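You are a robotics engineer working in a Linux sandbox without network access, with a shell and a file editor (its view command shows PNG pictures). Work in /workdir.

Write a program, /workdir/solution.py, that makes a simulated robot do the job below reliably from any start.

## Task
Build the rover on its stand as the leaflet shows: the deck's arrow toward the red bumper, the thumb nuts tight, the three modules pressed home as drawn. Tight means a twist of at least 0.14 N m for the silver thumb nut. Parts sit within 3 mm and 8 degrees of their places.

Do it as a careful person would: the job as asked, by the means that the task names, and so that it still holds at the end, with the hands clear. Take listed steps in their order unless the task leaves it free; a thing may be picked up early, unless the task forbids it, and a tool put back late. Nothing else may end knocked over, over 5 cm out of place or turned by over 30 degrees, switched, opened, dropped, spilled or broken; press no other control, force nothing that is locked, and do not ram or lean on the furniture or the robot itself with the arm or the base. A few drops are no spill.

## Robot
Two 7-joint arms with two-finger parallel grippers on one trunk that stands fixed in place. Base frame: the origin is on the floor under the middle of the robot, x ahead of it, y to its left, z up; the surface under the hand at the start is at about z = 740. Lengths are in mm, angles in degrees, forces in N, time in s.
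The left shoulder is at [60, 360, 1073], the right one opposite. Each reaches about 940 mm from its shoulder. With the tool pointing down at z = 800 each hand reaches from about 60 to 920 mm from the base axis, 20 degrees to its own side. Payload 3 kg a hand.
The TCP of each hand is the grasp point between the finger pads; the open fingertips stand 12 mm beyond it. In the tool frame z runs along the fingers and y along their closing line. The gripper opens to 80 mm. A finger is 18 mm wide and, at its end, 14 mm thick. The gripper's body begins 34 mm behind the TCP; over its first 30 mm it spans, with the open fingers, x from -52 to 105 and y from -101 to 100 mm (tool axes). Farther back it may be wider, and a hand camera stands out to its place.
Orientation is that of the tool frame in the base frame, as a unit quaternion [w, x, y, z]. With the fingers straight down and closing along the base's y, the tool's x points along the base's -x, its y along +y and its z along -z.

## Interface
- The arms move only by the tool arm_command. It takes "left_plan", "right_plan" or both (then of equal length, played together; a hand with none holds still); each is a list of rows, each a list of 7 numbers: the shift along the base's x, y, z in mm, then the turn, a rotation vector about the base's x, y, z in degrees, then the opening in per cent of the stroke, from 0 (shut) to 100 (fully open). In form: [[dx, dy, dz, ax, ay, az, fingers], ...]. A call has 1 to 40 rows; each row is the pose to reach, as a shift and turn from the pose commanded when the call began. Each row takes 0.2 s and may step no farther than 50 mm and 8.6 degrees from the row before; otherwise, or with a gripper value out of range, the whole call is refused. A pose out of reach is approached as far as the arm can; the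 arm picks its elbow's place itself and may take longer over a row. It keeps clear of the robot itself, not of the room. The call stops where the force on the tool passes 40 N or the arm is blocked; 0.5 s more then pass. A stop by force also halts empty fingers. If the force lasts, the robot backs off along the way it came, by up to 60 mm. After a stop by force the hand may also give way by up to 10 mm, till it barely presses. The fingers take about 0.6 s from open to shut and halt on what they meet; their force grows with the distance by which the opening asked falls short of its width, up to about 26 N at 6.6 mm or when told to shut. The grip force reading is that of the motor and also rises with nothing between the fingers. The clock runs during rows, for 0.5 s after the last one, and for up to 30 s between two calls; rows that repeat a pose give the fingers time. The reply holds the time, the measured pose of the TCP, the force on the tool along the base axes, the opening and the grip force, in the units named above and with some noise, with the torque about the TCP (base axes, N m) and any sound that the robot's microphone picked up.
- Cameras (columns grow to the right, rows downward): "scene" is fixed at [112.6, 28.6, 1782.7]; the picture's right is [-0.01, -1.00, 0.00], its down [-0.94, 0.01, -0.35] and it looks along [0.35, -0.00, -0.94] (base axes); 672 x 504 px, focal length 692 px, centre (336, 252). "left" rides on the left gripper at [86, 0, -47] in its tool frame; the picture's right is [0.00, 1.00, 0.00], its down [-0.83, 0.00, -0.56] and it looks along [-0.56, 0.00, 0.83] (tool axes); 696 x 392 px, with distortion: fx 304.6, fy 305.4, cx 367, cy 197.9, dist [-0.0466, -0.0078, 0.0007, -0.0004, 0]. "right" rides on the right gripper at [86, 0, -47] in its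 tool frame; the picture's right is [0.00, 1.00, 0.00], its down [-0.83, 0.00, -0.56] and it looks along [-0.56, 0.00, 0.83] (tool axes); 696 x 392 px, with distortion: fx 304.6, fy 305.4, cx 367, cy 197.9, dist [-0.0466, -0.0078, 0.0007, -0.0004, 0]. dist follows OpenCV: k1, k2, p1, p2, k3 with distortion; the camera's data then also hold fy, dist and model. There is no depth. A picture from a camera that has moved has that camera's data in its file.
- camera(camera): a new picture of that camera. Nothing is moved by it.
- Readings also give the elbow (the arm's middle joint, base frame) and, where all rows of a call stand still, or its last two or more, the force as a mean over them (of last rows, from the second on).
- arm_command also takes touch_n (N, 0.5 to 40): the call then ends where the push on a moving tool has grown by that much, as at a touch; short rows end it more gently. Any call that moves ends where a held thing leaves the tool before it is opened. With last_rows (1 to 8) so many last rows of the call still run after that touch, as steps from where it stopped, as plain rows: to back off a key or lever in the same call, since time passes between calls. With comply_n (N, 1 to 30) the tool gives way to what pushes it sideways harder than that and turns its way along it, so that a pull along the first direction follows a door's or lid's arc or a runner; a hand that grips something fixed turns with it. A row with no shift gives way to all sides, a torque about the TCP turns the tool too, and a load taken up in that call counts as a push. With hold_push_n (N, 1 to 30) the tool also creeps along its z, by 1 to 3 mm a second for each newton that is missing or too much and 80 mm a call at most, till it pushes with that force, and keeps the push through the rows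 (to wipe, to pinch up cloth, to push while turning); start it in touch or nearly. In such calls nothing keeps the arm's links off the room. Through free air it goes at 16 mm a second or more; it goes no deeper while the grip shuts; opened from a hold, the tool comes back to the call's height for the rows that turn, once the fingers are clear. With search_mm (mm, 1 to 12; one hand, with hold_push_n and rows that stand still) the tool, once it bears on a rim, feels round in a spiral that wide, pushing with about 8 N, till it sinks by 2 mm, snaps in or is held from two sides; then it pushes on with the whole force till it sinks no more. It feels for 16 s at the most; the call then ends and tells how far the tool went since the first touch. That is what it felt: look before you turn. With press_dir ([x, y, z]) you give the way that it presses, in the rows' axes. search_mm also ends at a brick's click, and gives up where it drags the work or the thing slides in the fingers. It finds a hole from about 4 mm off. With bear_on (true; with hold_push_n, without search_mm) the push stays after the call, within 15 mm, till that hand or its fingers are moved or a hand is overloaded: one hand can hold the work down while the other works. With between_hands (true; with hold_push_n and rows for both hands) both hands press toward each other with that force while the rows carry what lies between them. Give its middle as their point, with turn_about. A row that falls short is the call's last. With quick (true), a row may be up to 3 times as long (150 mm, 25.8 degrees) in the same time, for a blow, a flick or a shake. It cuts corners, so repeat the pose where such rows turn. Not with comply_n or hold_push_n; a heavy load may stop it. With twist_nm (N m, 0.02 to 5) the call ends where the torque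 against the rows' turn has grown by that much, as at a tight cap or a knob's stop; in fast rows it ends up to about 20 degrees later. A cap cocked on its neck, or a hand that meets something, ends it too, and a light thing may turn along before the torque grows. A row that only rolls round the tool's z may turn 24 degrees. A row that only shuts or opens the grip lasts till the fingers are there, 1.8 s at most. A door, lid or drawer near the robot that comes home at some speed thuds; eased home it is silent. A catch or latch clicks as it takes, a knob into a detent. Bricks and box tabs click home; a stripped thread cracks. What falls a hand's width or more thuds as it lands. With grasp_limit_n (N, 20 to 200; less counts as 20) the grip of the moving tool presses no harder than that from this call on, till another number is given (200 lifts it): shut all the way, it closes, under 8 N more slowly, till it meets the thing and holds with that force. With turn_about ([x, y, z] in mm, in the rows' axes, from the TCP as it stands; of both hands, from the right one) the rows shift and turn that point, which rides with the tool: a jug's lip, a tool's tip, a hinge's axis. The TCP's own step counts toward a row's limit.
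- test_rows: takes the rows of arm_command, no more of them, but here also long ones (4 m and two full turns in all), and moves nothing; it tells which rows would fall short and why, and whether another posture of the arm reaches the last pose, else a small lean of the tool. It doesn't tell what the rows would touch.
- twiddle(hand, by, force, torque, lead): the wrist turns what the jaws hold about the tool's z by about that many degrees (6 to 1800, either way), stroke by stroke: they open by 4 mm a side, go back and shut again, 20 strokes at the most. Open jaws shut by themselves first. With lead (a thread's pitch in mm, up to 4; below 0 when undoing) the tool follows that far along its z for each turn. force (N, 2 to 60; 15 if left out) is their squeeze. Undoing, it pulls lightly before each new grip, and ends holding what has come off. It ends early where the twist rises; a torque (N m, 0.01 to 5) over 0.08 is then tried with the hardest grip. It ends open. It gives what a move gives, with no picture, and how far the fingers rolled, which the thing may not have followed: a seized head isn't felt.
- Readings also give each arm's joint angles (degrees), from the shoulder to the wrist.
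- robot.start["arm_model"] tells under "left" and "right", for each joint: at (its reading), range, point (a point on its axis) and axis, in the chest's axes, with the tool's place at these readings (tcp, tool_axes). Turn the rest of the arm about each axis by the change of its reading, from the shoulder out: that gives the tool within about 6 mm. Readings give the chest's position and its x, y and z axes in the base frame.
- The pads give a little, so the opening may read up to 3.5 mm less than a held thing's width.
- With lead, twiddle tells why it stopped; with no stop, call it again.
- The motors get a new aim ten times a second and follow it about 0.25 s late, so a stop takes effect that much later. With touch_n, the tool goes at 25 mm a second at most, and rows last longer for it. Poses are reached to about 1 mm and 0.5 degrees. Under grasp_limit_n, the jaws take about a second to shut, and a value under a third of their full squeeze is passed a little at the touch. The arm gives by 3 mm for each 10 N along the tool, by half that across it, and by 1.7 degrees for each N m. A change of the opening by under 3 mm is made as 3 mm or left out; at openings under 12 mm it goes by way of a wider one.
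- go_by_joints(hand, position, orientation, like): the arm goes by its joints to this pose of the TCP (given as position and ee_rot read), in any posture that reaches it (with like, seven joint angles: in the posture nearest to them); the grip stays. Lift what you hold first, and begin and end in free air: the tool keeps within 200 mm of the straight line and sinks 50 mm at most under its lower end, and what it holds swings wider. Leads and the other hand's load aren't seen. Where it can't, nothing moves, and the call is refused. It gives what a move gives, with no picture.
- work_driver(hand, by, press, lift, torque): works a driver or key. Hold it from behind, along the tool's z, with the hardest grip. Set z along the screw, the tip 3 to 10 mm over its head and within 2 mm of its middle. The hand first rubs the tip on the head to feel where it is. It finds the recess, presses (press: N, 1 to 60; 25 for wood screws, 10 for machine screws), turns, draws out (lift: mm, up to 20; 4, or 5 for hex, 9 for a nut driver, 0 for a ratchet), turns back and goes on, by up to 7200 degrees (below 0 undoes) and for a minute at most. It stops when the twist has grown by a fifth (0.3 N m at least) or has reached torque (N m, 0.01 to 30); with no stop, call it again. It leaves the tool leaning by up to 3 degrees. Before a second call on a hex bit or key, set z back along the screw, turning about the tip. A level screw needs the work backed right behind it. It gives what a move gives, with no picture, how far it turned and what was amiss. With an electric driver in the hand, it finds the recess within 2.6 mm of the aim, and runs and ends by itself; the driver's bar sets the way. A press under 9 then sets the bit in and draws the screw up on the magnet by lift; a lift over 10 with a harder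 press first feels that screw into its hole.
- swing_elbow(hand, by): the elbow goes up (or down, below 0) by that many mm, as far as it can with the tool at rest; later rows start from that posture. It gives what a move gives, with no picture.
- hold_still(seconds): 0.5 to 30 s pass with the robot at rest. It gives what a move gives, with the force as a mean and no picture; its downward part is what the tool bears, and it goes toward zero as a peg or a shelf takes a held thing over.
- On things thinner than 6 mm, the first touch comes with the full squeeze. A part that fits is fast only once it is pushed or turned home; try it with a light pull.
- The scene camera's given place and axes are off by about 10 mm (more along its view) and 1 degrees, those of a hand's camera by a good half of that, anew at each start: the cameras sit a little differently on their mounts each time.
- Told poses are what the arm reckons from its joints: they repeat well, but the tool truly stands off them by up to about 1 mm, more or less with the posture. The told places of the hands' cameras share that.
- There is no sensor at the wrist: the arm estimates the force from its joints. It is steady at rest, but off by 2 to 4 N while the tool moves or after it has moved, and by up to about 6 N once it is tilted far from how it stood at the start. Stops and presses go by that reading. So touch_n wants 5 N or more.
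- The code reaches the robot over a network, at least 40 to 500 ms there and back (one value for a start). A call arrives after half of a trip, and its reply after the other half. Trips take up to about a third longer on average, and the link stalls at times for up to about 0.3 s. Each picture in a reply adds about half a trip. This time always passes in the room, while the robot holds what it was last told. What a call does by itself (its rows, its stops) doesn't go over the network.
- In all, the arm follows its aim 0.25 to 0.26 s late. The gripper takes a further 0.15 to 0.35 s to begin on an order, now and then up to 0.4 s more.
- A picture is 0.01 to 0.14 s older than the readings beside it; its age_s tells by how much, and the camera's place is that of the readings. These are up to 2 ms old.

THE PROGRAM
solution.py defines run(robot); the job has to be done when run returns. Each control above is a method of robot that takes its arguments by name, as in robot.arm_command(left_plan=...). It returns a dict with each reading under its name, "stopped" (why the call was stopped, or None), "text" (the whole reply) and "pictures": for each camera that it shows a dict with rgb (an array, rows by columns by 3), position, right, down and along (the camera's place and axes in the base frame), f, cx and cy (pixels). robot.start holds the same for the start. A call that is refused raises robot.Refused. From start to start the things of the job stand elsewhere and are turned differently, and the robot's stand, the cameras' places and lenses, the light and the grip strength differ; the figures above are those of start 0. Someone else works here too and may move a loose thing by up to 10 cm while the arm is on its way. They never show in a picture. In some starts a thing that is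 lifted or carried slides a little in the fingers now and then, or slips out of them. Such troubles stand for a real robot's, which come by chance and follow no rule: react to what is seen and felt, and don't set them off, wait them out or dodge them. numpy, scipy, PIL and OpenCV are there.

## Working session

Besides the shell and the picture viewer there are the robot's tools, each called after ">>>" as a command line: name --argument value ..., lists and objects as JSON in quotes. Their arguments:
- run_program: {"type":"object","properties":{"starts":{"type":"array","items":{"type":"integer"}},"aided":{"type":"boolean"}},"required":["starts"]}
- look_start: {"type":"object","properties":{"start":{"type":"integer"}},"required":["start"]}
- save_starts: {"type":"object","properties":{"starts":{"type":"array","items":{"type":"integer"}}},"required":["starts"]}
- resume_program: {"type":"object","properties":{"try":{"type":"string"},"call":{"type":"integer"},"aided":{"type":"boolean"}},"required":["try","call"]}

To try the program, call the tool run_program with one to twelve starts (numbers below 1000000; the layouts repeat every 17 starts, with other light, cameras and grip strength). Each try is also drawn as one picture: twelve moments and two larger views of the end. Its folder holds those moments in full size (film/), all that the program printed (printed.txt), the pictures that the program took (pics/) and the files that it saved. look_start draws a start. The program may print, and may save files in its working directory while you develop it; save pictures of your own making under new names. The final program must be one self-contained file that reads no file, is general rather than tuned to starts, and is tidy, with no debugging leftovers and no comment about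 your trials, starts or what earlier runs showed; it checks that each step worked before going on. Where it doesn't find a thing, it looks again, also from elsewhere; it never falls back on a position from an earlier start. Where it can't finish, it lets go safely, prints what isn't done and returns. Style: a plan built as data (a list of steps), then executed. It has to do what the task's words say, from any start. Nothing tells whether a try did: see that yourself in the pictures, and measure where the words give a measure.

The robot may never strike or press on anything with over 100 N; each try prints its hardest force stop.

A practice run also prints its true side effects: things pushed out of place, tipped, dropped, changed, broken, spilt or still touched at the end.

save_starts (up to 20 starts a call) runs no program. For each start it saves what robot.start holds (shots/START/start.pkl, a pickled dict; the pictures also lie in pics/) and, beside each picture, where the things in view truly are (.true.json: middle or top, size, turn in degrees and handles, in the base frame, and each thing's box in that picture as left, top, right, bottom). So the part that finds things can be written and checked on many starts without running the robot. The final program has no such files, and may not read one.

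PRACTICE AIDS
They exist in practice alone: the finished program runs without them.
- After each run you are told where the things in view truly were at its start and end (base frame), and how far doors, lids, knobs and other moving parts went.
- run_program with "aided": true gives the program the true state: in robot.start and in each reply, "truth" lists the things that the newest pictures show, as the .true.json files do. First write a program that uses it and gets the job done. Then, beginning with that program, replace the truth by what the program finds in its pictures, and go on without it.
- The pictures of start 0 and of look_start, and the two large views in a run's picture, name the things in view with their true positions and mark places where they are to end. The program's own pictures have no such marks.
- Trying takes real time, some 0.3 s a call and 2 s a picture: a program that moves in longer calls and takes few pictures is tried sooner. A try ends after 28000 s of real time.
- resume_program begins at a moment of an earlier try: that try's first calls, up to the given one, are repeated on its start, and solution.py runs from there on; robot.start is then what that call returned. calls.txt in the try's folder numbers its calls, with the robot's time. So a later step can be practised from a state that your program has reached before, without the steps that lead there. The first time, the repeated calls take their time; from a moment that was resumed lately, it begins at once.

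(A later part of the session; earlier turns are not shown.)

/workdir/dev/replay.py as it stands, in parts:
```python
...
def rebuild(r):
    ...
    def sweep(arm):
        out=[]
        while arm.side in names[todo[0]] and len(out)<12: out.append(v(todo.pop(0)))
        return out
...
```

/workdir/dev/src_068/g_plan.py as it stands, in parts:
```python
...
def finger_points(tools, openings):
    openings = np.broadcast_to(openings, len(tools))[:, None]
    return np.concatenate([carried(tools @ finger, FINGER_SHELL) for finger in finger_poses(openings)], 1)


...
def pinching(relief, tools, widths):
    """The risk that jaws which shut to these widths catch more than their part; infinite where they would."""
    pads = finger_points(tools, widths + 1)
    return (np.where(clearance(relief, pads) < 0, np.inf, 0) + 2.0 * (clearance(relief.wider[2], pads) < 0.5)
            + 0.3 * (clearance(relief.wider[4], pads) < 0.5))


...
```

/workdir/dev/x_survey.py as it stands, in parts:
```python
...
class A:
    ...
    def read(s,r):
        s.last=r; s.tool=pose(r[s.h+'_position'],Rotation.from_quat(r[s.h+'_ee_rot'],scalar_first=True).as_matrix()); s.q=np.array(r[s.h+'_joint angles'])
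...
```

```bash
cd /workdir/dev; sed -i 's/while arm.side in names\[todo\[0\]\] and len(out)<12/while todo and len(out)<12 and arm.side in names[todo[0]]/' replay.py; timeout 500 python t_mem.py 68/1360; cat src/c_view.py
```

```text
loaded 111 124
locate_kit       rss 130->147 peak 178 cpu 2.0
calibrate        rss 148->158 peak 209 cpu 1.1
calibrate        rss 158->177 peak 231 cpu 1.7
locate_leaflet   rss 190->190 peak 231 cpu 0.1
locate_clutter   rss 190->190 peak 231 cpu 0.1
odd_spots        rss 204->218 peak 231 cpu 1.3
update           rss 204->242 peak 246 cpu 15.7
done 242 246 23.962524115 17 []


# ---------------------------------------------------------------- pictures

def sample(image, uv, smooth=cv2.INTER_LINEAR):
    """Values of an image at a table of pixel places."""
    return cv2.remap(image, uv.astype(np.float32), None, smooth, borderMode=cv2.BORDER_REPLICATE)


def nearest(maps, uv, layers=0):
    """Values of a map, or of a stack of maps, at the nearest pixels."""
    high, wide = maps.shape[-2:]
    cols, rows = np.clip(uv[..., 0] + 0.5, 0, wide - 1).astype(int), np.clip(uv[..., 1] + 0.5, 0, high - 1).astype(int)
    return maps.ravel()[(layers * high + rows) * wide + cols]


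def blur(image, sigma):
    return cv2.GaussianBlur(np.asarray(image, np.float32), (0, 0), sigma)


def grow(image, radius):
    return cv2.dilate(image, cv2.getStructuringElement(cv2.MORPH_ELLIPSE, (2 * radius + 1,) * 2))


def paints(image):
    """For each paint, how well each pixel of a balanced picture agrees with it, from 0 to 1."""
    hue, colour, bright = cv2.split(cv2.cvtColor(np.asarray(image, np.float32), cv2.COLOR_RGB2HSV))

    def tint(middle, wide, least):
        near = ramp(abs((hue - middle + 180) % 360 - 180), wide + 4, wide - 4)
        return near * ramp(colour, least, least + 0.15) * ramp(colour * bright, 80 * least, 140 * least)

    maps = {BLUE: tint(238, 28, 0.2), YELLOW: tint(56, 13, 0.5), GREEN: tint(135, 35, 0.25),
            RED: tint(358, 20, 0.3), ORANGE: tint(31, 12, 0.4)}
    plain = 1 - np.max(list(maps.values()), axis=0)
    maps[DARK] = ramp(bright, 105, 60) * plain
    maps[PALE] = maps[WHITE] = maps[METAL] = ramp(bright, 50, 95) * plain
    maps[MIXED] = 1 - np.maximum(maps[BLUE], 0.7 * maps[PALE])
    return np.array([maps[k] for k in sorted(maps)], np.float32)


def slopes(image):
    """The structure tensor of a colour picture: its trace, and its direction as a complex number."""
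    across, down = (cv2.Sobel(image, cv2.CV_32F, a, 1 - a, scale=1 / 8) for a in (1, 0))
    return np.mean(across ** 2 + down ** 2, 2), np.mean((across + 1j * down) ** 2, 2)


def camera_pose(picture):
    axes = Rotation.from_matrix(np.c_[picture["right"], picture["down"], picture["along"]])
    return pose(picture["position"], axes.as_matrix())


class View:
    """A picture of a hand camera, with the poses of the camera and of the tool."""

    def __init__(self, picture, mount, opening):
        self.rgb, self.opening = picture["rgb"], opening
        self.size = np.array(self.rgb.shape[1::-1])
        self.focal = np.array([picture["f"], picture.get("fy", picture["f"])])
        self.principal = np.array([picture["cx"], picture["cy"]])
        self.dist = np.array(picture.get("dist", np.zeros(5)), float)
        self.pose = self.told = camera_pose(picture)
        self.tool = self.told_tool = self.told @ inverse(mount)
        pixels = self.rgb[::4, ::4].reshape(-1, 3) + 1.0
        pale = (pixels.min(1) > 0.55 * pixels.max(1)) & (pixels.max(1) > 0.5 * np.percentile(pixels.max(1), 80))
        self.gain = np.float32(COLOURS[PALE, 0] / np.median(pixels[pale] if pale.any() else pixels, axis=0))

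    def placed(self, frame, correction):
        """Gives the poses in another frame, the camera's with its calibration."""
        self.pose, self.tool = inverse(frame) @ self.told @ correction, inverse(frame) @ self.told_tool
        self.__dict__.pop("fingers", None)
        return self

    @property
    def eye(self):
        return self.pose[:3, 3]

    @property
    def balanced(self):
        """The picture scaled so that its pale parts are a middling grey."""
        return self.rgb * self.gain

    def project(self, points):
        c = inward(self.pose, points)
        depth = np.maximum(c[..., 2], 1)
        x, y = c[..., 0] / depth, c[..., 1] / depth
        k1, k2, p1, p2, k3 = self.dist
        r2 = np.minimum(x * x + y * y, 3.2)
        gain = 1 + r2 * (k1 + r2 * (k2 + r2 * k3)) + np.clip(2 * p1 * y + 2 * p2 * x, -0.1, 0.1)
        return np.stack([x * gain + p2 * r2, y * gain + p1 * r2], -1) * self.focal + self.principal

    def rays(self, uv):
        """Unit rays of pixels, in the camera's axes."""
        matrix = np.r_[np.c_[np.diag(self.focal), self.principal], [Z]]
        flat = cv2.undistortPointsIter(np.array(uv, float).reshape(-1, 1, 2), matrix, self.dist, None, None,
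                                       (cv2.TERM_CRITERIA_COUNT, 20, 0)).reshape(-1, 2)
        return unit(np.c_[flat, np.ones(len(flat))])

    def cover(self, bodies, margin):
        """A mask of the pixels that show these bodies, each a shape with its pose."""
        mask = np.zeros(self.rgb.shape[:2], np.uint8)
        for shape, where in bodies:
            for rim in shape.rims:
                points = outward(where, rim)
                points = points[inward(self.pose, points)[:, 2] > 15]
                if len(points):
                    cv2.fillConvexPoly(mask, cv2.convexHull(np.rint(self.project(points)).astype(np.int32)), 1)
        return grow(mask, margin)

    @cached_property
    def fingers(self):
        return self.cover([(FINGER, self.tool @ finger) for finger in finger_poses(self.opening)], 4)

    @cached_property
    def busy(self):
        """At half size: how much each pixel is coloured, or amid corners and curves."""
        image = blur(self.balanced, 0.7)
        power, direction = slopes(image)
        corners = blur(power, 3) - np.hypot(blur(direction.real, 3), blur(direction.imag, 3))
        coloured = paints(image[::2, ::2])[[BLUE, YELLOW, GREEN, RED]].max(0)
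        return np.float16(np.maximum(ramp(np.sqrt(abs(corners[::2, ::2])), 1.5, 6), coloured))

    def shows(self, uv):
        return ((uv > 5) & (uv < self.size - 6)).all(-1) & (nearest(self.fingers, uv) == 0)


def locate_kit(views):
    """The kit's rough pose, by sliding its pattern of colours over a map of the table, and how well it fits."""
    cell, reach = 4, 460
    xs, ys = np.arange(100 - reach, 950 + reach, cell), np.arange(-600 - reach, 600 + reach, cell)
    grid = np.stack([*np.meshgrid(xs, ys, indexing="ij"), np.zeros((len(xs), len(ys)))], -1)
    tops = [(p + at, n, a, c) for shape, at in ((FIXTURES, 0), (DECK, DECK_ON_RAILS))
            for p, n, a, c in [shape.faces(3)]]
    points, normals, areas, colours = (np.concatenate(column) for column in zip(*tops))
    layers = []
    for paint, low, high in ((ORANGE, 20, 25), (RED, 40, 50), (DARK, 45, 50), (DARK, 15, 31)):
        chosen = (colours == paint) & (normals[:, 2] > 0.5) & (points[:, 2] > low) & (points[:, 2] < high)
        total, count = 0, 1e-3
        for view in views:
            uv = view.project(grid + Z * (TABLE_HEIGHT + points[chosen, 2].mean()))
            shown = view.shows(uv)
            total, count = total + shown * nearest(paints(blur(view.balanced, 0.7)), uv, paint), count + shown
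        contrast = blur(total / count, 1.2) - blur(total / count, 16 if paint == ORANGE else 6)
        layers.append((contrast, points[chosen], areas[chosen] / areas[chosen].sum()))
    bins = [np.arange(-reach, reach + 2 * cell, cell) - cell / 2] * 2
    best = (-np.inf, None)
    for yaw in range(-180, 180, 3):
        axes, score = turn(yaw * Z), 0
        for contrast, spots, weights in layers:
            pattern = np.histogram2d(*(spots @ axes.T)[:, :2].T, bins, weights=weights)[0]
            score = score + cv2.matchTemplate(contrast, pattern.astype(np.float32), cv2.TM_CCORR)
        i, j = np.unravel_index(score.argmax(), score.shape)
        if score[i, j] > best[0]:
            best = (score[i, j], pose((xs[i] + reach, ys[j] + reach, TABLE_HEIGHT), axes))
    return best[1], best[0]


def calibrate(views):
    """How one hand's camera sits on its mount, from features that its pictures share, and where those features are."""
    sift = cv2.SIFT_create(900, contrastThreshold=0.02, enable_precise_upscale=True)
    features = [sift.detectAndCompute(cv2.cvtColor(view.rgb, cv2.COLOR_RGB2GRAY), None) for view in views]
    pairs = np.array([(i, j, best.queryIdx, *keys[best.queryIdx].pt, *others[best.trainIdx].pt)
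                      for (i, (keys, marks)), (j, (others, theirs)) in itertools.combinations(enumerate(features), 2)
                      if len(keys) > 1 and len(others) > 1
                      for best, second in cv2.BFMatcher().knnMatch(marks, theirs, k=2)
                      if best.distance < 0.75 * second.distance])
    pairs = pairs[length(pairs[:, 3:5] - pairs[:, 5:]) > 3]
    told = np.array([view.told for view in views])
    ends = [(pairs[:, k].astype(int), views[0].rays(pairs[:, 3 + 2 * k:5 + 2 * k])) for k in (0, 1)]

    def sightlines(six):
        poses = told @ nudge(six)
        return [(poses[index, :3, 3], np.einsum("nij,nj->ni", poses[index, :3, :3], rays)) for index, rays in ends]

    def misses(six):
        (start, a), (end, b) = sightlines(six)
        first, second = np.cross(end - start, a), np.cross(end - start, b)
        return views[0].focal[0] * np.sum(first * b, 1) / np.hypot(length(first), length(second) + 1e-6)

    six = np.zeros(6)
    for scale in (3, 1, 0.4):
        six = least_squares(misses, six, loss="cauchy", f_scale=scale).x
    (start, a), (end, b) = sightlines(six)
    normal = np.cross(a, b)
    depth = np.sum(np.cross(end - start, b) * normal, 1) / (np.sum(normal ** 2, 1) + 1e-9)
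    sound = (abs(misses(six)) < 1) & (length(normal) > 0.15) & (depth > 60) & (depth < 600)
    return nudge(six), (start + a * depth[:, None])[sound]
```

```bash
cd /workdir/dev; cat src/a_geom.py; cat src/h_scene.py
```

```text
"""Builds the rover kit on its stand with two arms and their hand cameras.

Lengths are in mm and angles in degrees; a pose is a 4 x 4 matrix.
"""
import copy
import itertools
from collections import namedtuple
from contextlib import contextmanager, nullcontext
from functools import cached_property

import cv2
import numpy as np
from scipy import ndimage
from scipy.optimize import least_squares
from scipy.spatial.transform import Rotation

# ---------------------------------------------------------------- geometry

X, Y, Z = np.eye(3)


def unit(v):
    v = np.asarray(v, float)
    return v / np.maximum(np.linalg.norm(v, axis=-1, keepdims=True), 1e-9)


def length(v):
    return np.linalg.norm(v, axis=-1)


def ramp(value, zero, one):
    return np.clip((value - zero) / (one - zero), 0, 1)


def angle(a, b):
    return np.degrees(np.arccos(np.clip(np.sum(unit(a) * unit(b), -1), -1, 1)))


def turn(vector):
    return Rotation.from_rotvec(vector, degrees=True).as_matrix()


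def turn_vector(matrix):
    return Rotation.from_matrix(matrix).as_rotvec(degrees=True)


def turn_onto(a, b):
    """The shortest turn that takes direction a to direction b."""
    axis = np.cross(a, b)
    if length(axis) < 1e-6:
        axis = np.cross(a, X if abs(a[0]) < 0.9 else Y)
    return turn(unit(axis) * angle(a, b))


def pose(at=(0, 0, 0), axes=np.eye(3)):
    matrix = np.zeros(np.broadcast_shapes(np.shape(at)[:-1], np.shape(axes)[:-2]) + (4, 4))
    matrix[..., :3, :3], matrix[..., :3, 3], matrix[..., 3, 3] = axes, at, 1
    return matrix


def nudge(six):
    return pose(six[:3], turn(six[3:]))


def inverse(p):
    return pose(-p[:3, 3] @ p[:3, :3], p[:3, :3].T)


def moved(p, shift):
    return pose(p[..., :3, 3] + shift, p[..., :3, :3])


def at_height(p, height):
    return moved(p, (height - p[2, 3]) * Z)


def outward(p, points):
    return np.asarray(points, float) @ p[:3, :3].T + p[:3, 3]


def carried(poses, points):
    """The same points under each of many poses."""
    return points @ poses[:, :3, :3].swapaxes(1, 2) + poses[:, None, :3, 3]


def inward(p, points):
    return (np.asarray(points, float) - p[:3, 3]) @ p[:3, :3]


def difference(a, b):
    """The shift and turn, in the outer axes, that take pose a to pose b."""
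    swing = turn_vector(b[..., :3, :3] @ a[..., :3, :3].swapaxes(-1, -2))
    return np.concatenate([b[..., :3, 3] - a[..., :3, 3], swing], -1)


def stepped(p, six):
    return pose(p[..., :3, 3] + six[..., :3], turn(six[..., 3:]) @ p[..., :3, :3])


def apart(a, b):
    six = difference(a, b)
    return length(six[..., :3]), length(six[..., 3:])


def directions(count):
    """Evenly spread unit vectors."""
    k = np.arange(count) + 0.5
    z, around = 1 - 2 * k / count, np.pi * (1 + 5 ** 0.5) * k
    return np.c_[np.sqrt(1 - z * z) * np.cos(around), np.sqrt(1 - z * z) * np.sin(around), z]


# ---------------------------------------------------------------- shapes

PALE, WHITE, METAL, DARK, BLUE, YELLOW, GREEN, RED, ORANGE, MIXED = range(10)
COLOURS = np.array([(150, 150, 145), (190, 190, 190), (160, 160, 160), (30, 30, 30), (25, 40, 150),
                    (190, 165, 15), (25, 130, 45), (170, 30, 20), (215, 130, 15), (80, 50, 50)], float)
Solid = namedtuple("Solid", "paint centre half axis")


def box(paint, size, at):
    return Solid(paint, np.array(at, float), np.array(size, float) / 2, -1)


def rod(paint, diameter, long, at, axis=2):
    half = np.full(3, diameter / 2)
    half[axis] = long / 2
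    return Solid(paint, np.array(at, float), half, axis)


def walls(paint, inner, thick, high, at):
    """Four walls round a rectangle; at is the middle of their foot."""
    (wide, deep), centre = inner, np.add(at, (0, 0, high / 2))
    return ([box(paint, (thick, deep + 2 * thick, high), centre + s * X * (wide + thick) / 2) for s in (-1, 1)]
            + [box(paint, (wide, thick, high), centre + s * Y * (deep + thick) / 2) for s in (-1, 1)])


def spaced(half, step):
    count = max(1, int(round(2 * half / step)))
    return (2 * np.arange(count) + 1) / count - 1


def ring(solid, step):
    """Unit vectors round a rod, and the tangents there."""
    count = max(12, int(2 * np.pi * solid.half[solid.axis - 1] / step))
    a = 2 * np.pi * np.arange(count)[:, None] / count
    u, v = np.eye(3)[solid.axis - 2], np.eye(3)[solid.axis - 1]
    return np.cos(a) * u + np.sin(a) * v, np.cos(a) * v - np.sin(a) * u


class Shape:
    """A rigid thing made of boxes and rods, with sample points on its edges and faces."""

    def __init__(self, solids, step=2.0):
        self.solids, self.step = solids, step
        self.paint, self.centre, self.half, self.axis = map(np.array, zip(*solids))
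        self.low, self.high = (self.centre - self.half).min(0), (self.centre + self.half).max(0)
        self.middle, self.radius = (self.low + self.high) / 2, length(self.high - self.low) / 2

    def cast(self, origin, rays):
        """How far each unit ray goes till it meets the shape, and the paint there."""
        depth, paint = np.full(len(rays), np.inf), np.full(len(rays), PALE)
        offsets = origin - self.centre
        grazing = (offsets @ rays.T) ** 2 > np.sum(offsets ** 2 - self.half ** 2, 1)[:, None]
        for index in np.flatnonzero(grazing.any(1)):
            solid, o, near = self.solids[index], offsets[index, :, None], np.flatnonzero(grazing[index])
            d = rays[near].T.copy()
            d[abs(d) < 1e-9] = 1e-9
            enter, leave = -o / d - solid.half[:, None] / abs(d), -o / d + solid.half[:, None] / abs(d)
            if solid.axis >= 0:
                flat = np.arange(3) != solid.axis
                a, b = np.sum(d[flat] ** 2, 0), np.sum(o[flat] * d[flat], 0)
                square = b * b - a * (np.sum(o[flat] ** 2) - solid.half[solid.axis - 1] ** 2)
                root = np.sign(square) * np.sqrt(abs(square))
                enter[flat], leave[flat] = (-b - root) / a, (-b + root) / a
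            enter, leave = enter.max(0), leave.min(0)
            hit = (enter < leave) & (leave > 0) & (enter < depth[near])
            depth[near[hit]], paint[near[hit]] = enter[hit], solid.paint
        return depth, paint

    def distance(self, points):
        """Signed distance of points from the surface."""
        best = np.full(len(points), np.inf)
        for solid in self.solids:
            p = points - solid.centre
            if solid.axis < 0:
                q = abs(p) - solid.half
            else:
                k = solid.axis
                q = np.c_[np.hypot(p[:, k - 1], p[:, k - 2]) - solid.half[k - 1], abs(p[:, k]) - solid.half[k]]
            best = np.minimum(best, length(np.maximum(q, 0)) + np.minimum(q.max(1), 0))
        return best

    @cached_property
    def wires(self):
        """Points, tangents, normals (only on a rod's flank, which is an edge where seen grazing), solids."""
        rows = []
        for i, solid in enumerate(self.solids):
            found = []
            if solid.axis < 0:
                for k, s, t in itertools.product(range(3), (-1, 1), (-1, 1)):
                    along, u, v = np.eye(3)[k], np.eye(3)[k - 1], np.eye(3)[k - 2]
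                    if solid.half[k] > 0.9:
                        found += [(a * along + s * u + t * v, along, 0 * X) for a in spaced(solid.half[k], self.step)]
            else:
                along = np.eye(3)[solid.axis]
                for s in (-1, 1):
                    found += [(r + s * along, t, 0 * X) for r, t in zip(*ring(solid, self.step))]
                if solid.half[solid.axis] > 0.9:
                    flank = ring(solid, solid.half[solid.axis - 1] * 0.17)[0]
                    found += [(r + a * along, along, r)
                              for r in flank for a in spaced(solid.half[solid.axis], self.step)]
            rows += [(solid.centre + u * solid.half, t, n, i) for u, t, n in found]
        return [np.array(column) for column in zip(*rows)]

    @cached_property
    def edges(self):
        bare = self.distance(self.wires[0]) > -0.01
        return [column[bare] for column in self.wires]

    @cached_property
    def rims(self):
        """For each solid, points whose hull it is."""
        points, _, normals, index = self.wires
        return [points[(index == i) & ~normals.any(1)] for i in range(len(self.solids))]

    def faces(self, step):
        """Points, normals, areas and paints on the bare surface."""
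        rows = []
        for solid in self.solids:
            for k, s in itertools.product(range(3) if solid.axis < 0 else [solid.axis], (-1, 1)):
                normal, u, v = s * np.eye(3)[k], np.eye(3)[k - 1], np.eye(3)[k - 2]
                us, vs = spaced(solid.half[k - 1], step), spaced(solid.half[k - 2], step)
                area = 4 * solid.half[k - 1] * solid.half[k - 2] / len(us) / len(vs)
                rows += [(solid.centre + (normal + a * u + b * v) * solid.half, normal, area, solid.paint)
                         for a in us for b in vs if solid.axis < 0 or a * a + b * b < 1]
            if solid.axis >= 0:
                k = solid.axis
                around, along = ring(solid, step)[0], spaced(solid.half[k], step)
                area = 4 * np.pi * solid.half[k - 1] * solid.half[k] / len(around) / len(along)
                rows += [(solid.centre + (r + a * np.eye(3)[k]) * solid.half, r, area, solid.paint)
                         for r in around for a in along]
        points, normals, areas, paints = map(np.array, zip(*rows))
        bare = self.distance(points + 0.02 * normals) > 0
        return points[bare], normals[bare], areas[bare], paints[bare]


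def cast(bodies, eye, rays):
    """The nearest hits of rays on several bodies, each a shape with its pose."""
    depth, paint = np.full(len(rays), np.inf), np.full(len(rays), PALE)
    for shape, where in bodies:
        far, colour = shape.cast(inward(where, eye), rays @ where[:3, :3])
        depth, paint = np.minimum(far, depth), np.where(far < depth, colour, paint)
    return depth, paint


def outline(shape, where, eye, others=(), wanted=True):
    """The edge points that show from an eye: their numbers, the ways across them, and the paints on both sides."""
    points, tangents, normals, _ = shape.edges
    rays = unit(points - inward(where, eye))
    index = np.flatnonzero(wanted & (abs(np.sum(rays * normals, 1)) < 0.088) & (abs(np.sum(rays * tangents, 1)) < 0.95))
    across = unit(np.cross(rays[index], tangents[index])) @ where[:3, :3].T
    sights = outward(where, points[index]) - eye
    beside = unit(np.concatenate([sights + shift * across for shift in (0, -0.35, 0.35)]))
    depth, paint = (column.reshape(3, -1) for column in cast([(shape, where), *others], eye, beside))
    shown = depth[0] > length(sights) - 0.8 - 4 * length(normals[index])
    shown &= (paint[1] != paint[2]) | (paint[1] == WHITE) | (paint[1] == METAL)
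    return index[shown], across[shown], paint[1:].T[shown]


# ---------------------------------------------------------------- what lies where

class Thing:
    """One part: where and how well it was last seen, how often it was set aside, its seat, and if it is fast there."""

    def __init__(self, kind, where, sure=1.0):
        self.kind, self.pose, self.sure = kind, where, sure
        self.stopovers, self.seat, self.fast = 0, None, False

    @property
    def body(self):
        return self.kind.shape, self.pose

    @property
    def spot(self):
        return outward(self.pose, self.kind.shape.middle)

    def lies_on(self, other):
        plumb_line = self.spot - np.outer(range(0, 30, 2), Z)
        return other is not self and other.kind.shape.distance(inward(other.pose, plumb_line)).min() < 0


class Scene:
    """The fixed bodies on the table, the parts that have been found, and leads: where to look for the others."""

    def __init__(self, surroundings=()):
        self.things, self.leads, self.once_lost, self.shunned = [], [], [], []
        self.surround(surroundings)

    def surround(self, surroundings):
        self.fixed, self.reliefs = [(FIXTURES, np.eye(4)), (RAILS, np.eye(4)), *surroundings], {}
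        self.ground = Relief(BARE_BENCH.layers, self.shunned).plus(self.fixed)

    def leave_behind(self, shift):
        """Shifts all that isn't on the work board, as the frame goes along with the board."""
        self.surround([(shape, shift @ where) for shape, where in self.fixed[2:]])
        for thing in self.things:
            if BARE_BENCH.at(thing.spot) < 1:
                thing.pose = shift @ thing.pose

    def bodies(self, but=None):
        return self.fixed + [thing.body for thing in self.things if thing is not but]

    def relief(self, but=None):
        bodies = self.bodies(but)[len(self.fixed):]
        key = np.array([where for _, where in bodies]).tobytes()
        if key not in self.reliefs:
            self.reliefs = dict([*self.reliefs.items(), (key, self.ground.plus(bodies))][-2:])
        return self.reliefs[key]

    def loose(self, kind):
        return [thing for thing in self.things if thing.kind is kind and thing.seat is None]

    def seated(self, seat):
        return next((thing for thing in self.things if thing.seat is seat), None)

    def missing(self):
        return [kind for kind in KINDS.values() if sum(thing.kind is kind for thing in self.things) < kind.count]

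    def near(self, points, within, but):
        """The parts near some points, the nearest first, that haven't been set aside often."""
        gaps = {thing: thing.kind.shape.distance(inward(thing.pose, points)).min()
                for thing in self.things if thing is not but and thing.stopovers < 3}
        return [thing for thing in sorted(gaps, key=gaps.get) if gaps[thing] < within]

    def obstacles(self, seat):
        """The loose parts that lie on the rover, on a part for a seat, or where that part is to be."""
        return [thing for thing in self.things if thing.seat is None and (
            np.all(abs(thing.spot - (0, 0, PLATE_TOP + 100)) < (125, 60, 100))
            or any(map(thing.lies_on, self.loose(seat.kind)))
            or seat.kind.shape.distance(inward(seat.pose, outward(thing.pose, thing.kind.skin))).min() < 3)]

    def lose(self, thing):
        self.things.remove(thing)
        self.once_lost.append(thing)
        self.leads.insert(0, (thing.spot, 130))

    def regain(self, views):
        """Takes back the missing parts that these pictures show, however faintly, where they were lost."""
        for thing in self.once_lost:
            if thing.kind in self.missing() and thing not in self.things and self.distance(thing.spot) > 9:
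                finding = confirm(thing.kind, thing.pose, views, self.bodies())
                if finding and plausible(finding):
                    thing.pose, thing.sure = finding.pose, merit(finding)
                    self.things.append(thing)

    def distance(self, spot):
        """How far a spot is from the nearest known part."""
        return min([thing.kind.shape.distance(inward(thing.pose, [spot]))[0] for thing in self.things], default=np.inf)

    def explain(self, spots, views, any_kind=False):
        """Looks for parts at spots; where a kind then has one too many, its least sure goes. Gives the spots left."""
        for spot in list(spots):
            if self.missing() and self.distance(spot) > 9:
                kinds = [kind for kind in KINDS.values() if kind in self.missing() or any_kind and self.loose(kind)]
                finding = identify(spot, kinds, views, self.bodies(), self.relief())
                if finding:
                    surplus = finding.kind not in self.missing()
                    self.things.append(Thing(finding.kind, finding.pose, merit(finding)))
                    if surplus:
                        weakest = min(self.loose(finding.kind), key=lambda thing: thing.sure)
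                        self.things.remove(weakest)
                        spots = [weakest.spot] + spots
        return [spot for spot in spots if self.distance(spot) > 9]

    def explain_tops(self, views):
        """Looks for the missing parts on top of the chassis and the deck."""
        for spot in perched_spots(views, self.bodies())[:8]:
            finding = self.missing() and identify(spot, self.missing(), views, self.bodies(), self.relief())
            if finding:
                thing = Thing(finding.kind, finding.pose, merit(finding))
                if length(thing.spot - spot) < thing.kind.shape.radius + 5 and thing.spot[2] > spot[2] - 20:
                    self.things.append(thing)

    def update(self, views, centre=0 * X, radius=1000):
        """Checks the loose parts round a place against new pictures, and looks there for those that are missing."""
        for thing in [thing for thing in self.things if thing.seat is None and length(thing.spot - centre) < radius]:
            finding = confirm(thing.kind, thing.pose, views, self.bodies(thing))
            if finding and credible(finding):
                thing.pose, thing.sure = finding.pose, merit(finding)
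            elif finding:
                self.things.remove(thing)
                self.leads.append((thing.spot, 40))
        spots = self.explain(odd_spots(views, self.bodies(), centre, radius)[:50], views)
        spots = self.explain(self.explain(spots[:5], views, any_kind=True), views)
        self.regain(views)
        self.leads = [(spot, 40) for spot in spots[:3]] + self.leads if self.missing() else []
```

```bash
cd /workdir/dev; cat src/g_plan.py
```

```text
# ---------------------------------------------------------------- planning grasps

Reach = namedtuple("Reach", "cost tool opening")
Transfer = namedtuple("Transfer", "cost arm width held pick put")
Drag = namedtuple("Drag", "cost arm tool opening shift")


def shell(shape, step):
    """Points all over a shape, its corners among them."""
    points = []
    for solid in shape.solids:
        ticks = [np.linspace(-1, 1, int(np.ceil(2 * half / step)) + 1) for half in solid.half]
        cube = np.array([p for p in itertools.product(*ticks) if max(map(abs, p[:2])) == 1 or p[2] == 1])
        if solid.axis == 2:
            cube = cube[(cube[:, 2] == 1) | (np.arange(len(cube)) % 5 == 0)]
            cube[:, :2] /= np.maximum(length(cube[:, :2]), 1)[:, None]
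        points.append(solid.centre + cube * solid.half)
    points = np.concatenate(points)
    return points[shape.distance(points + 0.1 * Z) > -0.05]


FINGER_SHELL, PALM_SHELL = shell(FINGER, 4.4), shell(PALM, 9)
FINGER_CORNERS = np.array([(x, y, FINGERTIP) for x in (-9, 9) for y in (0, 14)])
PALM_CORNERS = np.array([(x, y, -34) for x in (-20, 20) for y in (-101, -50, 0, 50, 101)] + [(-60, 0, -106)]
                        + [(x, y, z) for x, half, z in ((-53, 15, -44), (70, 22, -49), (107, 22, -49))
                           for y in (-half, half)])
GAPS = np.array([7, 4.5, 2.5])
# How a transfer may depart from a square grasp: by a turn about the tool's axes with which the jaws come at the part,
# to right it as they shut, and by an angle about their closing line by which they leave it tipped, to right itself.
SKEWS = [np.r_[askew, 0] for askew in (0 * Z, 13 * Z, -13 * Z, 12 * X, -12 * X, 25 * Z, -25 * Z)]
ODD_SKEWS = [np.array([x, y, z, 0]) for z in (0, -6, 6, -19, 19, -33, 33) for x in (0, -9, 9) for y in (-2.5, 2.5)]
TIPS = [np.array([0, 0, 0, tip]) for tip in (-10, 10, -25, 25, -40, 40)]
DISC = np.array([r * turn(a) @ X for r in np.linspace(0, 1, 6) for a in ROUND])
HOPELESS, LAST_RESORT = 10.0, 15.0


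def finger_points(tools, openings):
    openings = np.broadcast_to(openings, len(tools))[:, None]
    return np.concatenate([carried(tools @ finger, FINGER_SHELL) for finger in finger_poses(openings)], 1)


def headroom(relief, points):
    return (points[..., 2] - relief.at(points)).min(-1)


def clearance(relief, points):
    """Like headroom, but points may also pass under an overhang."""
    high = points[..., 2]
    under = np.minimum(high - relief.at(points, 1), -relief.at(points, 2) - high)
    return np.maximum(high - relief.at(points), under).min(-1)


def crowding(relief, tools, openings):
    """How tight these poses are for the hand: 0 with room all round, infinite where it would touch."""
    costs, palm = np.full(len(tools), np.inf), carried(tools, PALM_SHELL)
    free = (headroom(relief.wider[4], palm) > 2) & (palm[..., 0].max(1) < WALL - 30)
    palm, fingers = palm[free], finger_points(tools[free], np.broadcast_to(openings, len(tools))[free])
    low = clearance(relief.wider[1], fingers)
    costs[free] = (np.where(low > 1.2, 0.4 * ramp(low, 3, 1.2), np.inf)
                   + 1.2 * (clearance(relief.wider[2], fingers) < 1) + 0.5 * (clearance(relief.wider[4], fingers) < 1)
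                   + 1.0 * (headroom(relief.wider[6], palm) < 3) + 0.5 * ramp(headroom(relief.wider[10], palm), 10, 2))
    for failed in relief.shunned:
        parallel = abs(np.sum(tools[:, :3, :3] * failed[:3, :3], 1)).min(1) > np.cos(np.radians(20))
        costs += 1.5 * parallel * (length(tools[:, :3, 3] - failed[:3, 3]) < 12)
    return costs


def pinching(relief, tools, widths):
    """The risk that jaws which shut to these widths catch more than their part; infinite where they would."""
    pads = finger_points(tools, widths + 1)
    return (np.where(clearance(relief, pads) < 0, np.inf, 0) + 2.0 * (clearance(relief.wider[2], pads) < 0.5)
            + 0.3 * (clearance(relief.wider[4], pads) < 0.5))


def slant(downward):
    """The cost of a tool that doesn't point straight down, from the downward part of its axis."""
    degrees = np.degrees(np.arccos(np.clip(downward, -1, 1)))
    return np.where(degrees < 70, (degrees / 45) ** 2 + 3 * ramp(degrees, 50, 70), np.inf)


def best_reaches(relief, arms, tools, widths, costs, spans=None, gaps=GAPS):
    """For each arm and each row of alternative tool poses: the best of them, and how far the jaws can open there.

    The shut jaws are a width apart; open, they have to clear the part's span, which is more where it lies askew.
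    """
    live = np.isfinite(costs)
    choices = np.minimum((widths if spans is None else spans)[np.nonzero(live)[0]] + 2 * gaps[:, None], STROKE)
    tight = np.array([extra + crowding(relief, tools[live], choice) for choice, extra in zip(choices, (0, 0.15, 0.6))])
    openings, total = np.zeros(costs.shape), costs.copy()
    openings[live], total[live] = tight.argmin(0).choose(choices), costs[live] + tight.min(0)
    live = np.isfinite(total)
    total[live] += pinching(relief, tools[live], widths[np.nonzero(live)[0]])
    for back in (12, 28, 50):
        live = np.isfinite(total)
        total[live] += 0.3 * crowding(relief, backed_off(tools[live], back), openings[live])
    live, reaches = np.isfinite(total), []
    for arm in arms:
        mine = total.copy()
        if live.any():
            mine[live] += np.maximum(arm.strain(tools[live]), arm.strain(moved(backed_off(tools[live], 50), 60 * Z)))
        best = np.arange(len(tools)), mine.argmin(1)
        reaches.append(Reach(mine[best], tools[best], openings[best]))
    return reaches


def rough_costs(grasps, poses, relief):
    """For each grasp and pose of the part: the cost of the tool's slant, infinite where the hand plainly collides."""
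    costs = slant(-grasps.tools[:, :3, 2] @ poses[:, 2, :3].T)
    fingers = finger_poses(np.minimum(grasps.widths + 2 * GAPS[-1], STROKE)[:, None])
    tips = np.concatenate([carried(grasps.tools @ finger, FINGER_CORNERS) for finger in fingers], 1)
    palm = carried(grasps.tools, PALM_CORNERS)
    for column, where in zip(costs.T, poses):
        live = np.flatnonzero(np.isfinite(column))
        column[live[clearance(relief.wider[1], outward(where, tips[live])) < 1.2]] = np.inf
        live = np.flatnonzero(np.isfinite(column))
        column[live[headroom(relief.wider[4], outward(where, palm[live])) < 2]] = np.inf
    return costs


def search_transfer(kind, start, goals, relief, arms, askew, enough):
    """The best transfer with this skew that costs less than enough."""
    def skewed(grasps):
        slope = np.radians(length(askew[::2]))
        return grasps._replace(tools=grasps.tools @ pose(axes=turn(askew[:3])),
                               widths=grasps.widths / np.cos(slope) + 18 * np.tan(slope))

    def tipped(grasps):
        middles = np.einsum("nji,nj->ni", grasps.tools[:, :3, :3], kind.shape.middle - grasps.tools[:, :3, 3])
        return grasps._replace(tools=grasps.tools @ pose(middles, turn(askew[3] * Y)) @ pose(-middles))

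    starts = start @ kind.alike
    ends = np.concatenate([goal @ kind.alike[:len(ROUND)] for _, goal in goals])
    picks = rough_costs(skewed(kind.grasps), starts, relief)
    picks += 3 * (kind.grasps.tools[:, :3, 1] @ starts[:, 2, :3].T) ** 2 * kind.round
    live = np.isfinite(picks.min(1)) & (skewed(kind.grasps).widths < STROKE - 5)
    grasps, picks = Grasps(*(column[live] for column in kind.grasps)), picks[live]
    puts = 1.3 * rough_costs(tipped(grasps), ends, relief)
    puts += np.repeat([cost for cost, _ in goals], len(ends) // len(goals))
    bounds, best = grasps.costs + picks.min(1) + puts.min(1), None
    order = np.lexsort((bounds, grasps.families))
    ranks = np.arange(len(order)) - np.searchsorted(grasps.families[order], grasps.families[order])
    order = order[np.isin(ranks, (0, 1, 3, 7, 15, 31))]
    order, batch = order[np.argsort(bounds[order])], max(12, 400 // len(ends))
    for number in range(8):
        chosen, order = order[:batch * 2 ** number:2 ** number], order[batch * 2 ** number:]
        chosen = chosen[bounds[chosen] + skew_cost(askew) < enough - 0.15]
        if not len(chosen):
            break
        some = Grasps(*(column[chosen] for column in grasps))
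        taking = best_reaches(relief, arms, starts @ skewed(some).tools[:, None], some.widths, picks[chosen],
                              skewed(some).widths)
        hopeless = np.where(np.isfinite(np.min([reach.cost for reach in taking], 0)), 0, np.inf)
        leaving = best_reaches(relief, arms, ends @ tipped(some).tools[:, None], some.widths,
                               puts[chosen] + hopeless[:, None])
        for arm, pick, put in zip(arms, taking, leaving):
            costs = some.costs + pick.cost + put.cost + skew_cost(askew) + 0.15 * arms.index(arm)
            k = costs.argmin()
            if costs[k] < enough:
                enough = costs[k]
                best = Transfer(costs[k], arm, some.widths[k], inverse(some.tools[k]),
                                *(Reach(*(column[k] for column in reach)) for reach in (pick, put)))
    return best


def skew_cost(askew):
    return abs(askew) @ (0.16, 0.1, 0.1, 0.03)


def best_transfer(kind, start, goals, relief, arms, enough=HOPELESS, skews=SKEWS):
    """The best way for one hand to take a part from a pose to one of the goals, each a cost with a pose."""
    best = None
    for askew in skews:
        if skew_cost(askew) + 1 < enough:
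            best = search_transfer(kind, start, goals, relief, arms, askew, enough) or best
            enough = best.cost if best else enough
    return best


def lowered(kind, where, relief):
    """A part's pose once it has come straight down onto what is under it."""
    return moved(where, -headroom(relief, outward(where, kind.skin)) * Z)


def tipping_angle(kind, rest):
    """How far an evenly built part can be tipped from a rest and still falls back onto it; 0 for other parts."""
    degrees = np.arange(0, 90, 3)
    ups = turn(np.array(ROUND))[:, None] @ turn(np.outer(degrees, X)) @ Z @ turn_onto(Z, rest).T
    heights = np.max(ups @ (kind.shape.middle - kind.skin).T, -1)
    rising = heights.max(1) > heights[:, 0] + 0.5
    return degrees[heights[rising].argmax(1)].min() if len(kind.alike) > 1 else 0


def toppled(kind, where, relief):
    """A part's pose once it has come down onto the nearest of its steady sides."""
    ups = np.concatenate(kind.steady_rests @ (where @ kind.alike)[:, :3, :3].swapaxes(1, 2))
    axes = turn_onto(ups[ups[:, 2].argmax()], Z) @ where[:3, :3]
    return lowered(kind, pose(outward(where, kind.shape.middle) - axes @ kind.shape.middle, axes), relief)


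def at_rest(finding, views, others, relief):
    """A part that seems to lie about on a steady side lies just so, unless the pictures speak against it."""
    kind, seen = finding.kind, finding.pose
    resting = min((toppled(kind, seen, support) for support in (BARE_BENCH, relief)), key=lambda at: apart(at, seen)[0])
    mm, degrees = apart(resting, seen)
    level = mm < 5 and degrees < 14 and confirm(kind, resting, views, others, (10, 10, 0.5, 0.001, 0.001, 3))
    return level if level and (kind.round and degrees < 7 or level.share > finding.share - 0.08) else finding


def free_places(kind, relief):
    """Level places on the mat or the blocks where a part can be set down: those with the most room round them."""
    mat = [(x, y, MAT_TOP) for x in range(-340, 341, 10) for y in range(-175, 40, 10) if y < -125 or abs(x) > 210]
    places = np.array(mat + [(x, y, MAT_TOP + 22) for x, y in BLOCKS if kind.shape.radius < 32], float)
    level = relief.at(places[:, None] + 12 * DISC).min(1) > places[:, 2] - 1
    level &= BARE_BENCH.at(places[:, None] + 0.8 * (kind.shape.radius + 8) * DISC).min(1) > MAT_TOP - 1
    for room in (45, 30, 20, 10, 0, -6):
        free = level & (relief.wider[6].at(places[:, None] + (kind.shape.radius + room) * DISC).max(1)
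                        < places[:, 2] + 1)
        if free.sum() > 15:
            break
    return places[free]


def stops_for(kind, rest, near, relief, count):
    """Poses, turned every way, in which a part can be set down with one side up; seldom near the table's edge."""
    places = free_places(kind, relief)
    liking = np.exp(-length(places - near) / 120) * ramp(places[:, 1], -190, -135) ** 2
    for yaw in RANDOM.uniform(0, 360) + 137.5 * np.arange(count if len(places) else 0):
        axes = turn(yaw * Z) @ turn_onto(rest, Z)
        yield lowered(kind, pose(RANDOM.choice(places, p=liking / liking.sum()) - axes @ kind.shape.middle, axes),
                      relief)


def best_turnover(kind, start, relief, arms, later):
    """The best way to tip a circuit board from its back onto its side, or to bring it to where that can be done."""
    near = np.r_[np.mean(BLOCKS, 0), MAT_TOP]
    sides = [(0, stop) for rest in kind.steady_rests[1:3] for stop in stops_for(kind, rest, near, later, 40)]
    direct, backs = best_transfer(kind, start, sides, relief, arms, skews=TIPS[2:]), []
    for stop in () if direct else stops_for(kind, -Z, near, later, 60):
        onward = best_transfer(kind, stop, sides, later, arms, HOPELESS - 1, TIPS[4:])
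        backs += [(onward.cost, stop)] if onward else []
    return best_transfer(kind, start, backs, relief, arms, 2.5 * HOPELESS) if backs else direct


def best_stopover(kind, start, goals, relief, arms, later):
    """The best way to set a part down so that a new grasp takes it to its goal, or at least nearer to upright.

    later is the relief as it will be when the part is taken up again.
    """
    if kind.shape in (CONTROLLER, DRIVER) and start[2, 2] < -0.7:
        return best_turnover(kind, start, relief, arms, later)
    aloft, options = [(0, moved(start, 100 * Z))], []
    for skews in (SKEWS, ODD_SKEWS):
        skews = [askew for askew in skews if search_transfer(kind, start, aloft, relief, arms, askew, LAST_RESORT)]
        if skews:
            break
    for rest in kind.steady_rests if skews else ():
        stops = []
        for stop in stops_for(kind, rest, start[:3, 3], later, 14):
            onward = best_transfer(kind, stop, goals, later, arms, 7, SKEWS[:1])
            stops.append((1.5 * onward.cost if onward else 12 + angle(rest, Z) / 20, stop))
            if sum(cost < 12 for cost, _ in stops) > 5:
                break
        tips = [skews[0] + tip for tip in TIPS if abs(tip[3]) < 0.65 * tipping_angle(kind, rest)]
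        enough = LAST_RESORT + min((cost for cost, _ in stops), default=0)
        first = stops and best_transfer(kind, start, stops, relief, arms, enough, skews[:7] + tips)
        options += [first] if first else []
        if first and first.cost < 12:
            break
    return min(options, key=lambda option: option.cost, default=None)


def way_out(kind, where, tool, width, relief):
    """The least shift that brings a grasped part and the fingers out from under whatever hangs over them."""
    def overhung(points):
        top, floor, ceiling = (relief.wider[1].at(points, layer) for layer in range(3))
        return (floor < points[..., 2]) & (points[..., 2] < np.minimum(top, 6 - ceiling))

    rays = 3 * Z + np.array([[far * turn(a) @ X for far in (0, 3, 6, 10, 15, 21, 28, 36, 45)] for a in ROUND])
    shifts = rays.reshape(-1, 3)
    points, fingers = carried(moved(where, shifts), kind.skin), finger_points(moved(tool, shifts), width)
    covered = np.maximum(overhung(points).mean(1), 0.01) + 0.3 * overhung(fingers).any(1)
    sunken = -clearance(relief, points)
    hand = np.concatenate([fingers, carried(moved(tool, shifts), PALM_SHELL)], 1)
    blocked = (sunken > max(sunken[0], 0) + 1) + 0.05 * np.sum(clearance(relief.wider[1], hand[:, :, None]) < 1.2, 1)
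    costs = covered + 0.002 * length(shifts) + np.maximum.accumulate(blocked.reshape(rays.shape[:2]), 1).ravel()
    return shifts[costs.argmin()]


def drag_targets(kind, where, relief, arms):
    """Shifts of a part along rays, and their costs: how far each leaves it from where it can well be grasped."""
    spot = outward(where, kind.shape.middle)
    shifts = np.array([[far * turn(a) @ X for far in range(0, 91, 10)] for a in ROUND])
    sunken = -clearance(relief, outward(where, kind.skin) + shifts[..., None, :])
    brink = (BARE_BENCH.at(spot + shifts - 20 * Y) < -1) & (shifts[..., 1] < -1)
    free = np.cumsum((sunken > max(sunken[0, 0], 0) + 1.5) | brink, 1) == 0
    costs = 20 + np.mean(np.maximum(relief.at((spot + shifts)[..., None, :] + 60 * DISC), 0), -1)
    for shift in shifts[:, 3::3][free[:, 3::3]]:
        there = moved(where, shift)
        transfer = best_transfer(kind, there, [(0, moved(there, 100 * Z))], relief, arms, skews=SKEWS[:1])
        if transfer:
            costs = np.minimum(costs, transfer.cost + length(shifts - shift) / 6)
    return shifts, np.where(free, costs + length(shifts) / 25, np.inf)


def best_drag(kind, where, relief, arms):
    """How the fingertips can drag a part by its top toward where it can be grasped; one that rolls, they cradle."""
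    spot, rolls = outward(where, kind.shape.middle), kind.round and abs(where[2, 2]) < 0.3
    opening = 1.4 * kind.shape.high[0] * rolls
    axes = np.array([tool_axes(yaw, lean) for yaw in range(0, 360, 10) for lean in (-6, -3, 0, 15, 30, 38, 45)])
    axes = axes[rolls * abs(axes[:, :, 1] @ where[:3, 2]) < 0.3]
    offsets = np.array([(x, y, -FINGERTIP) for x in (2, 8, 14)[:3 - rolls] for y in ((0,) if rolls else (0, -11, 11))])
    tools = np.concatenate(pose(spot, axes) @ pose(offsets)[:, None])
    gaps = headroom(BARE_BENCH.plus([(kind.shape, where)]), finger_points(tools, opening))
    tools = moved(tools, -np.outer(gaps + 0.5, Z))
    costs = slant(-tools[:, 2, 2]) + np.repeat(length(offsets[:, :2]) / 20, len(axes))
    reaches = best_reaches(relief, arms, tools[:, None], np.full(len(tools), opening), costs[:, None],
                           gaps=0 * GAPS[:1])
    costs = np.array([reach.cost for reach in reaches])
    shifts, worth = drag_targets(kind, where, relief, arms)
    options = []
    for which, k in np.transpose(np.unravel_index(np.argsort(costs, axis=None)[:30], costs.shape)):
        tight = crowding(relief, moved(tools[k], shifts.reshape(-1, 3)), opening).reshape(worth.shape)
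        total = (costs[which, k] + np.maximum.accumulate(tight, 1) + worth)[:, 1:]
        options.append(Drag(total.min(), arms[which], tools[k], opening, shifts[:, 1:].reshape(-1, 3)[total.argmin()]))
    return min((drag for drag in options if np.isfinite(drag.cost)), key=lambda drag: drag.cost, default=None)
```

```bash
cd /workdir/dev; python - <<'E'
p='src/g_plan.py'; s=open(p).read()
def sub(a,b):
    global s
    assert s.count(a)==1,a
    s=s.replace(a,b)
sub('''def crowding(relief, tools, openings):
''','''def in_batches(cost, size=100):
    """Has a cost of tool poses and their openings worked out a batch at a time, which takes far less memory."""
    @wraps(cost)
    def batched(relief, tools, openings):
        cuts = range(size, len(tools), size)
        batches = zip(np.split(tools, cuts), np.split(np.broadcast_to(openings, len(tools)), cuts))
        return np.concatenate([cost(relief, *batch) for batch in batches])

    return batched


@in_batches
def crowding(relief, tools, openings):
''')
sub('finger_points(tools[free], np.broadcast_to(openings, len(tools))[free])','finger_points(tools[free], openings[free])')
sub('def pinching(relief, tools, widths):','@in_batches\ndef pinching(relief, tools, widths):')
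open(p,'w').write(s)
p='src/a_geom.py'; s=open(p).read()
sub('from functools import cached_property','from functools import cached_property, wraps')
open(p,'w').write(s)
E
grep -n "crowding(\|pinching(" src/*.py | cut -c1-170
(timeout 560 python t_mem2.py 68/1360 crowding pinching > /tmp/m1.txt 2>&1 &  timeout 560 python t_mem2.py 68/1363 best_reaches > /tmp/m2.txt 2>&1; wait); cat /tmp/m1.txt /tmp/m2.txt
```

```text
src/g_plan.py:67:def crowding(relief, tools, openings):
src/g_plan.py:83:def pinching(relief, tools, widths):
src/g_plan.py:103:    tight = np.array([extra + crowding(relief, tools[live], choice) for choice, extra in zip(choices, (0, 0.15, 0.6))])
src/g_plan.py:107:    total[live] += pinching(relief, tools[live], widths[np.nonzero(live)[0]])
src/g_plan.py:110:        total[live] += 0.3 * crowding(relief, backed_off(tools[live], back), openings[live])
src/g_plan.py:337:        tight = crowding(relief, moved(tools[k], shifts.reshape(-1, 3)), opening).reshape(worth.shape)
src/i_hands.py:159:        costs = crowding(relief, tools, opening) + pinching(relief, tools, transfer.width) + 0.6 * length(shifts)
src/j_job.py:221:            if np.isinf(arm.strain(lowest) + crowding(self.scene.relief(arm.load), lowest, view.opening)):
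survey 224 225 24s
make_room 340 390 3 75s
fetch all 308 390 22 133s traced [117, 174] {'crowding': (10, 167), 'pinching': (5, 202)} 8755db4d
survey 222 226 21s
make_room 333 378 3 76s
fetch all 299 378 25 197s traced [117, 174] {'best_reaches': (10, 200)} 5b08c1ab
```

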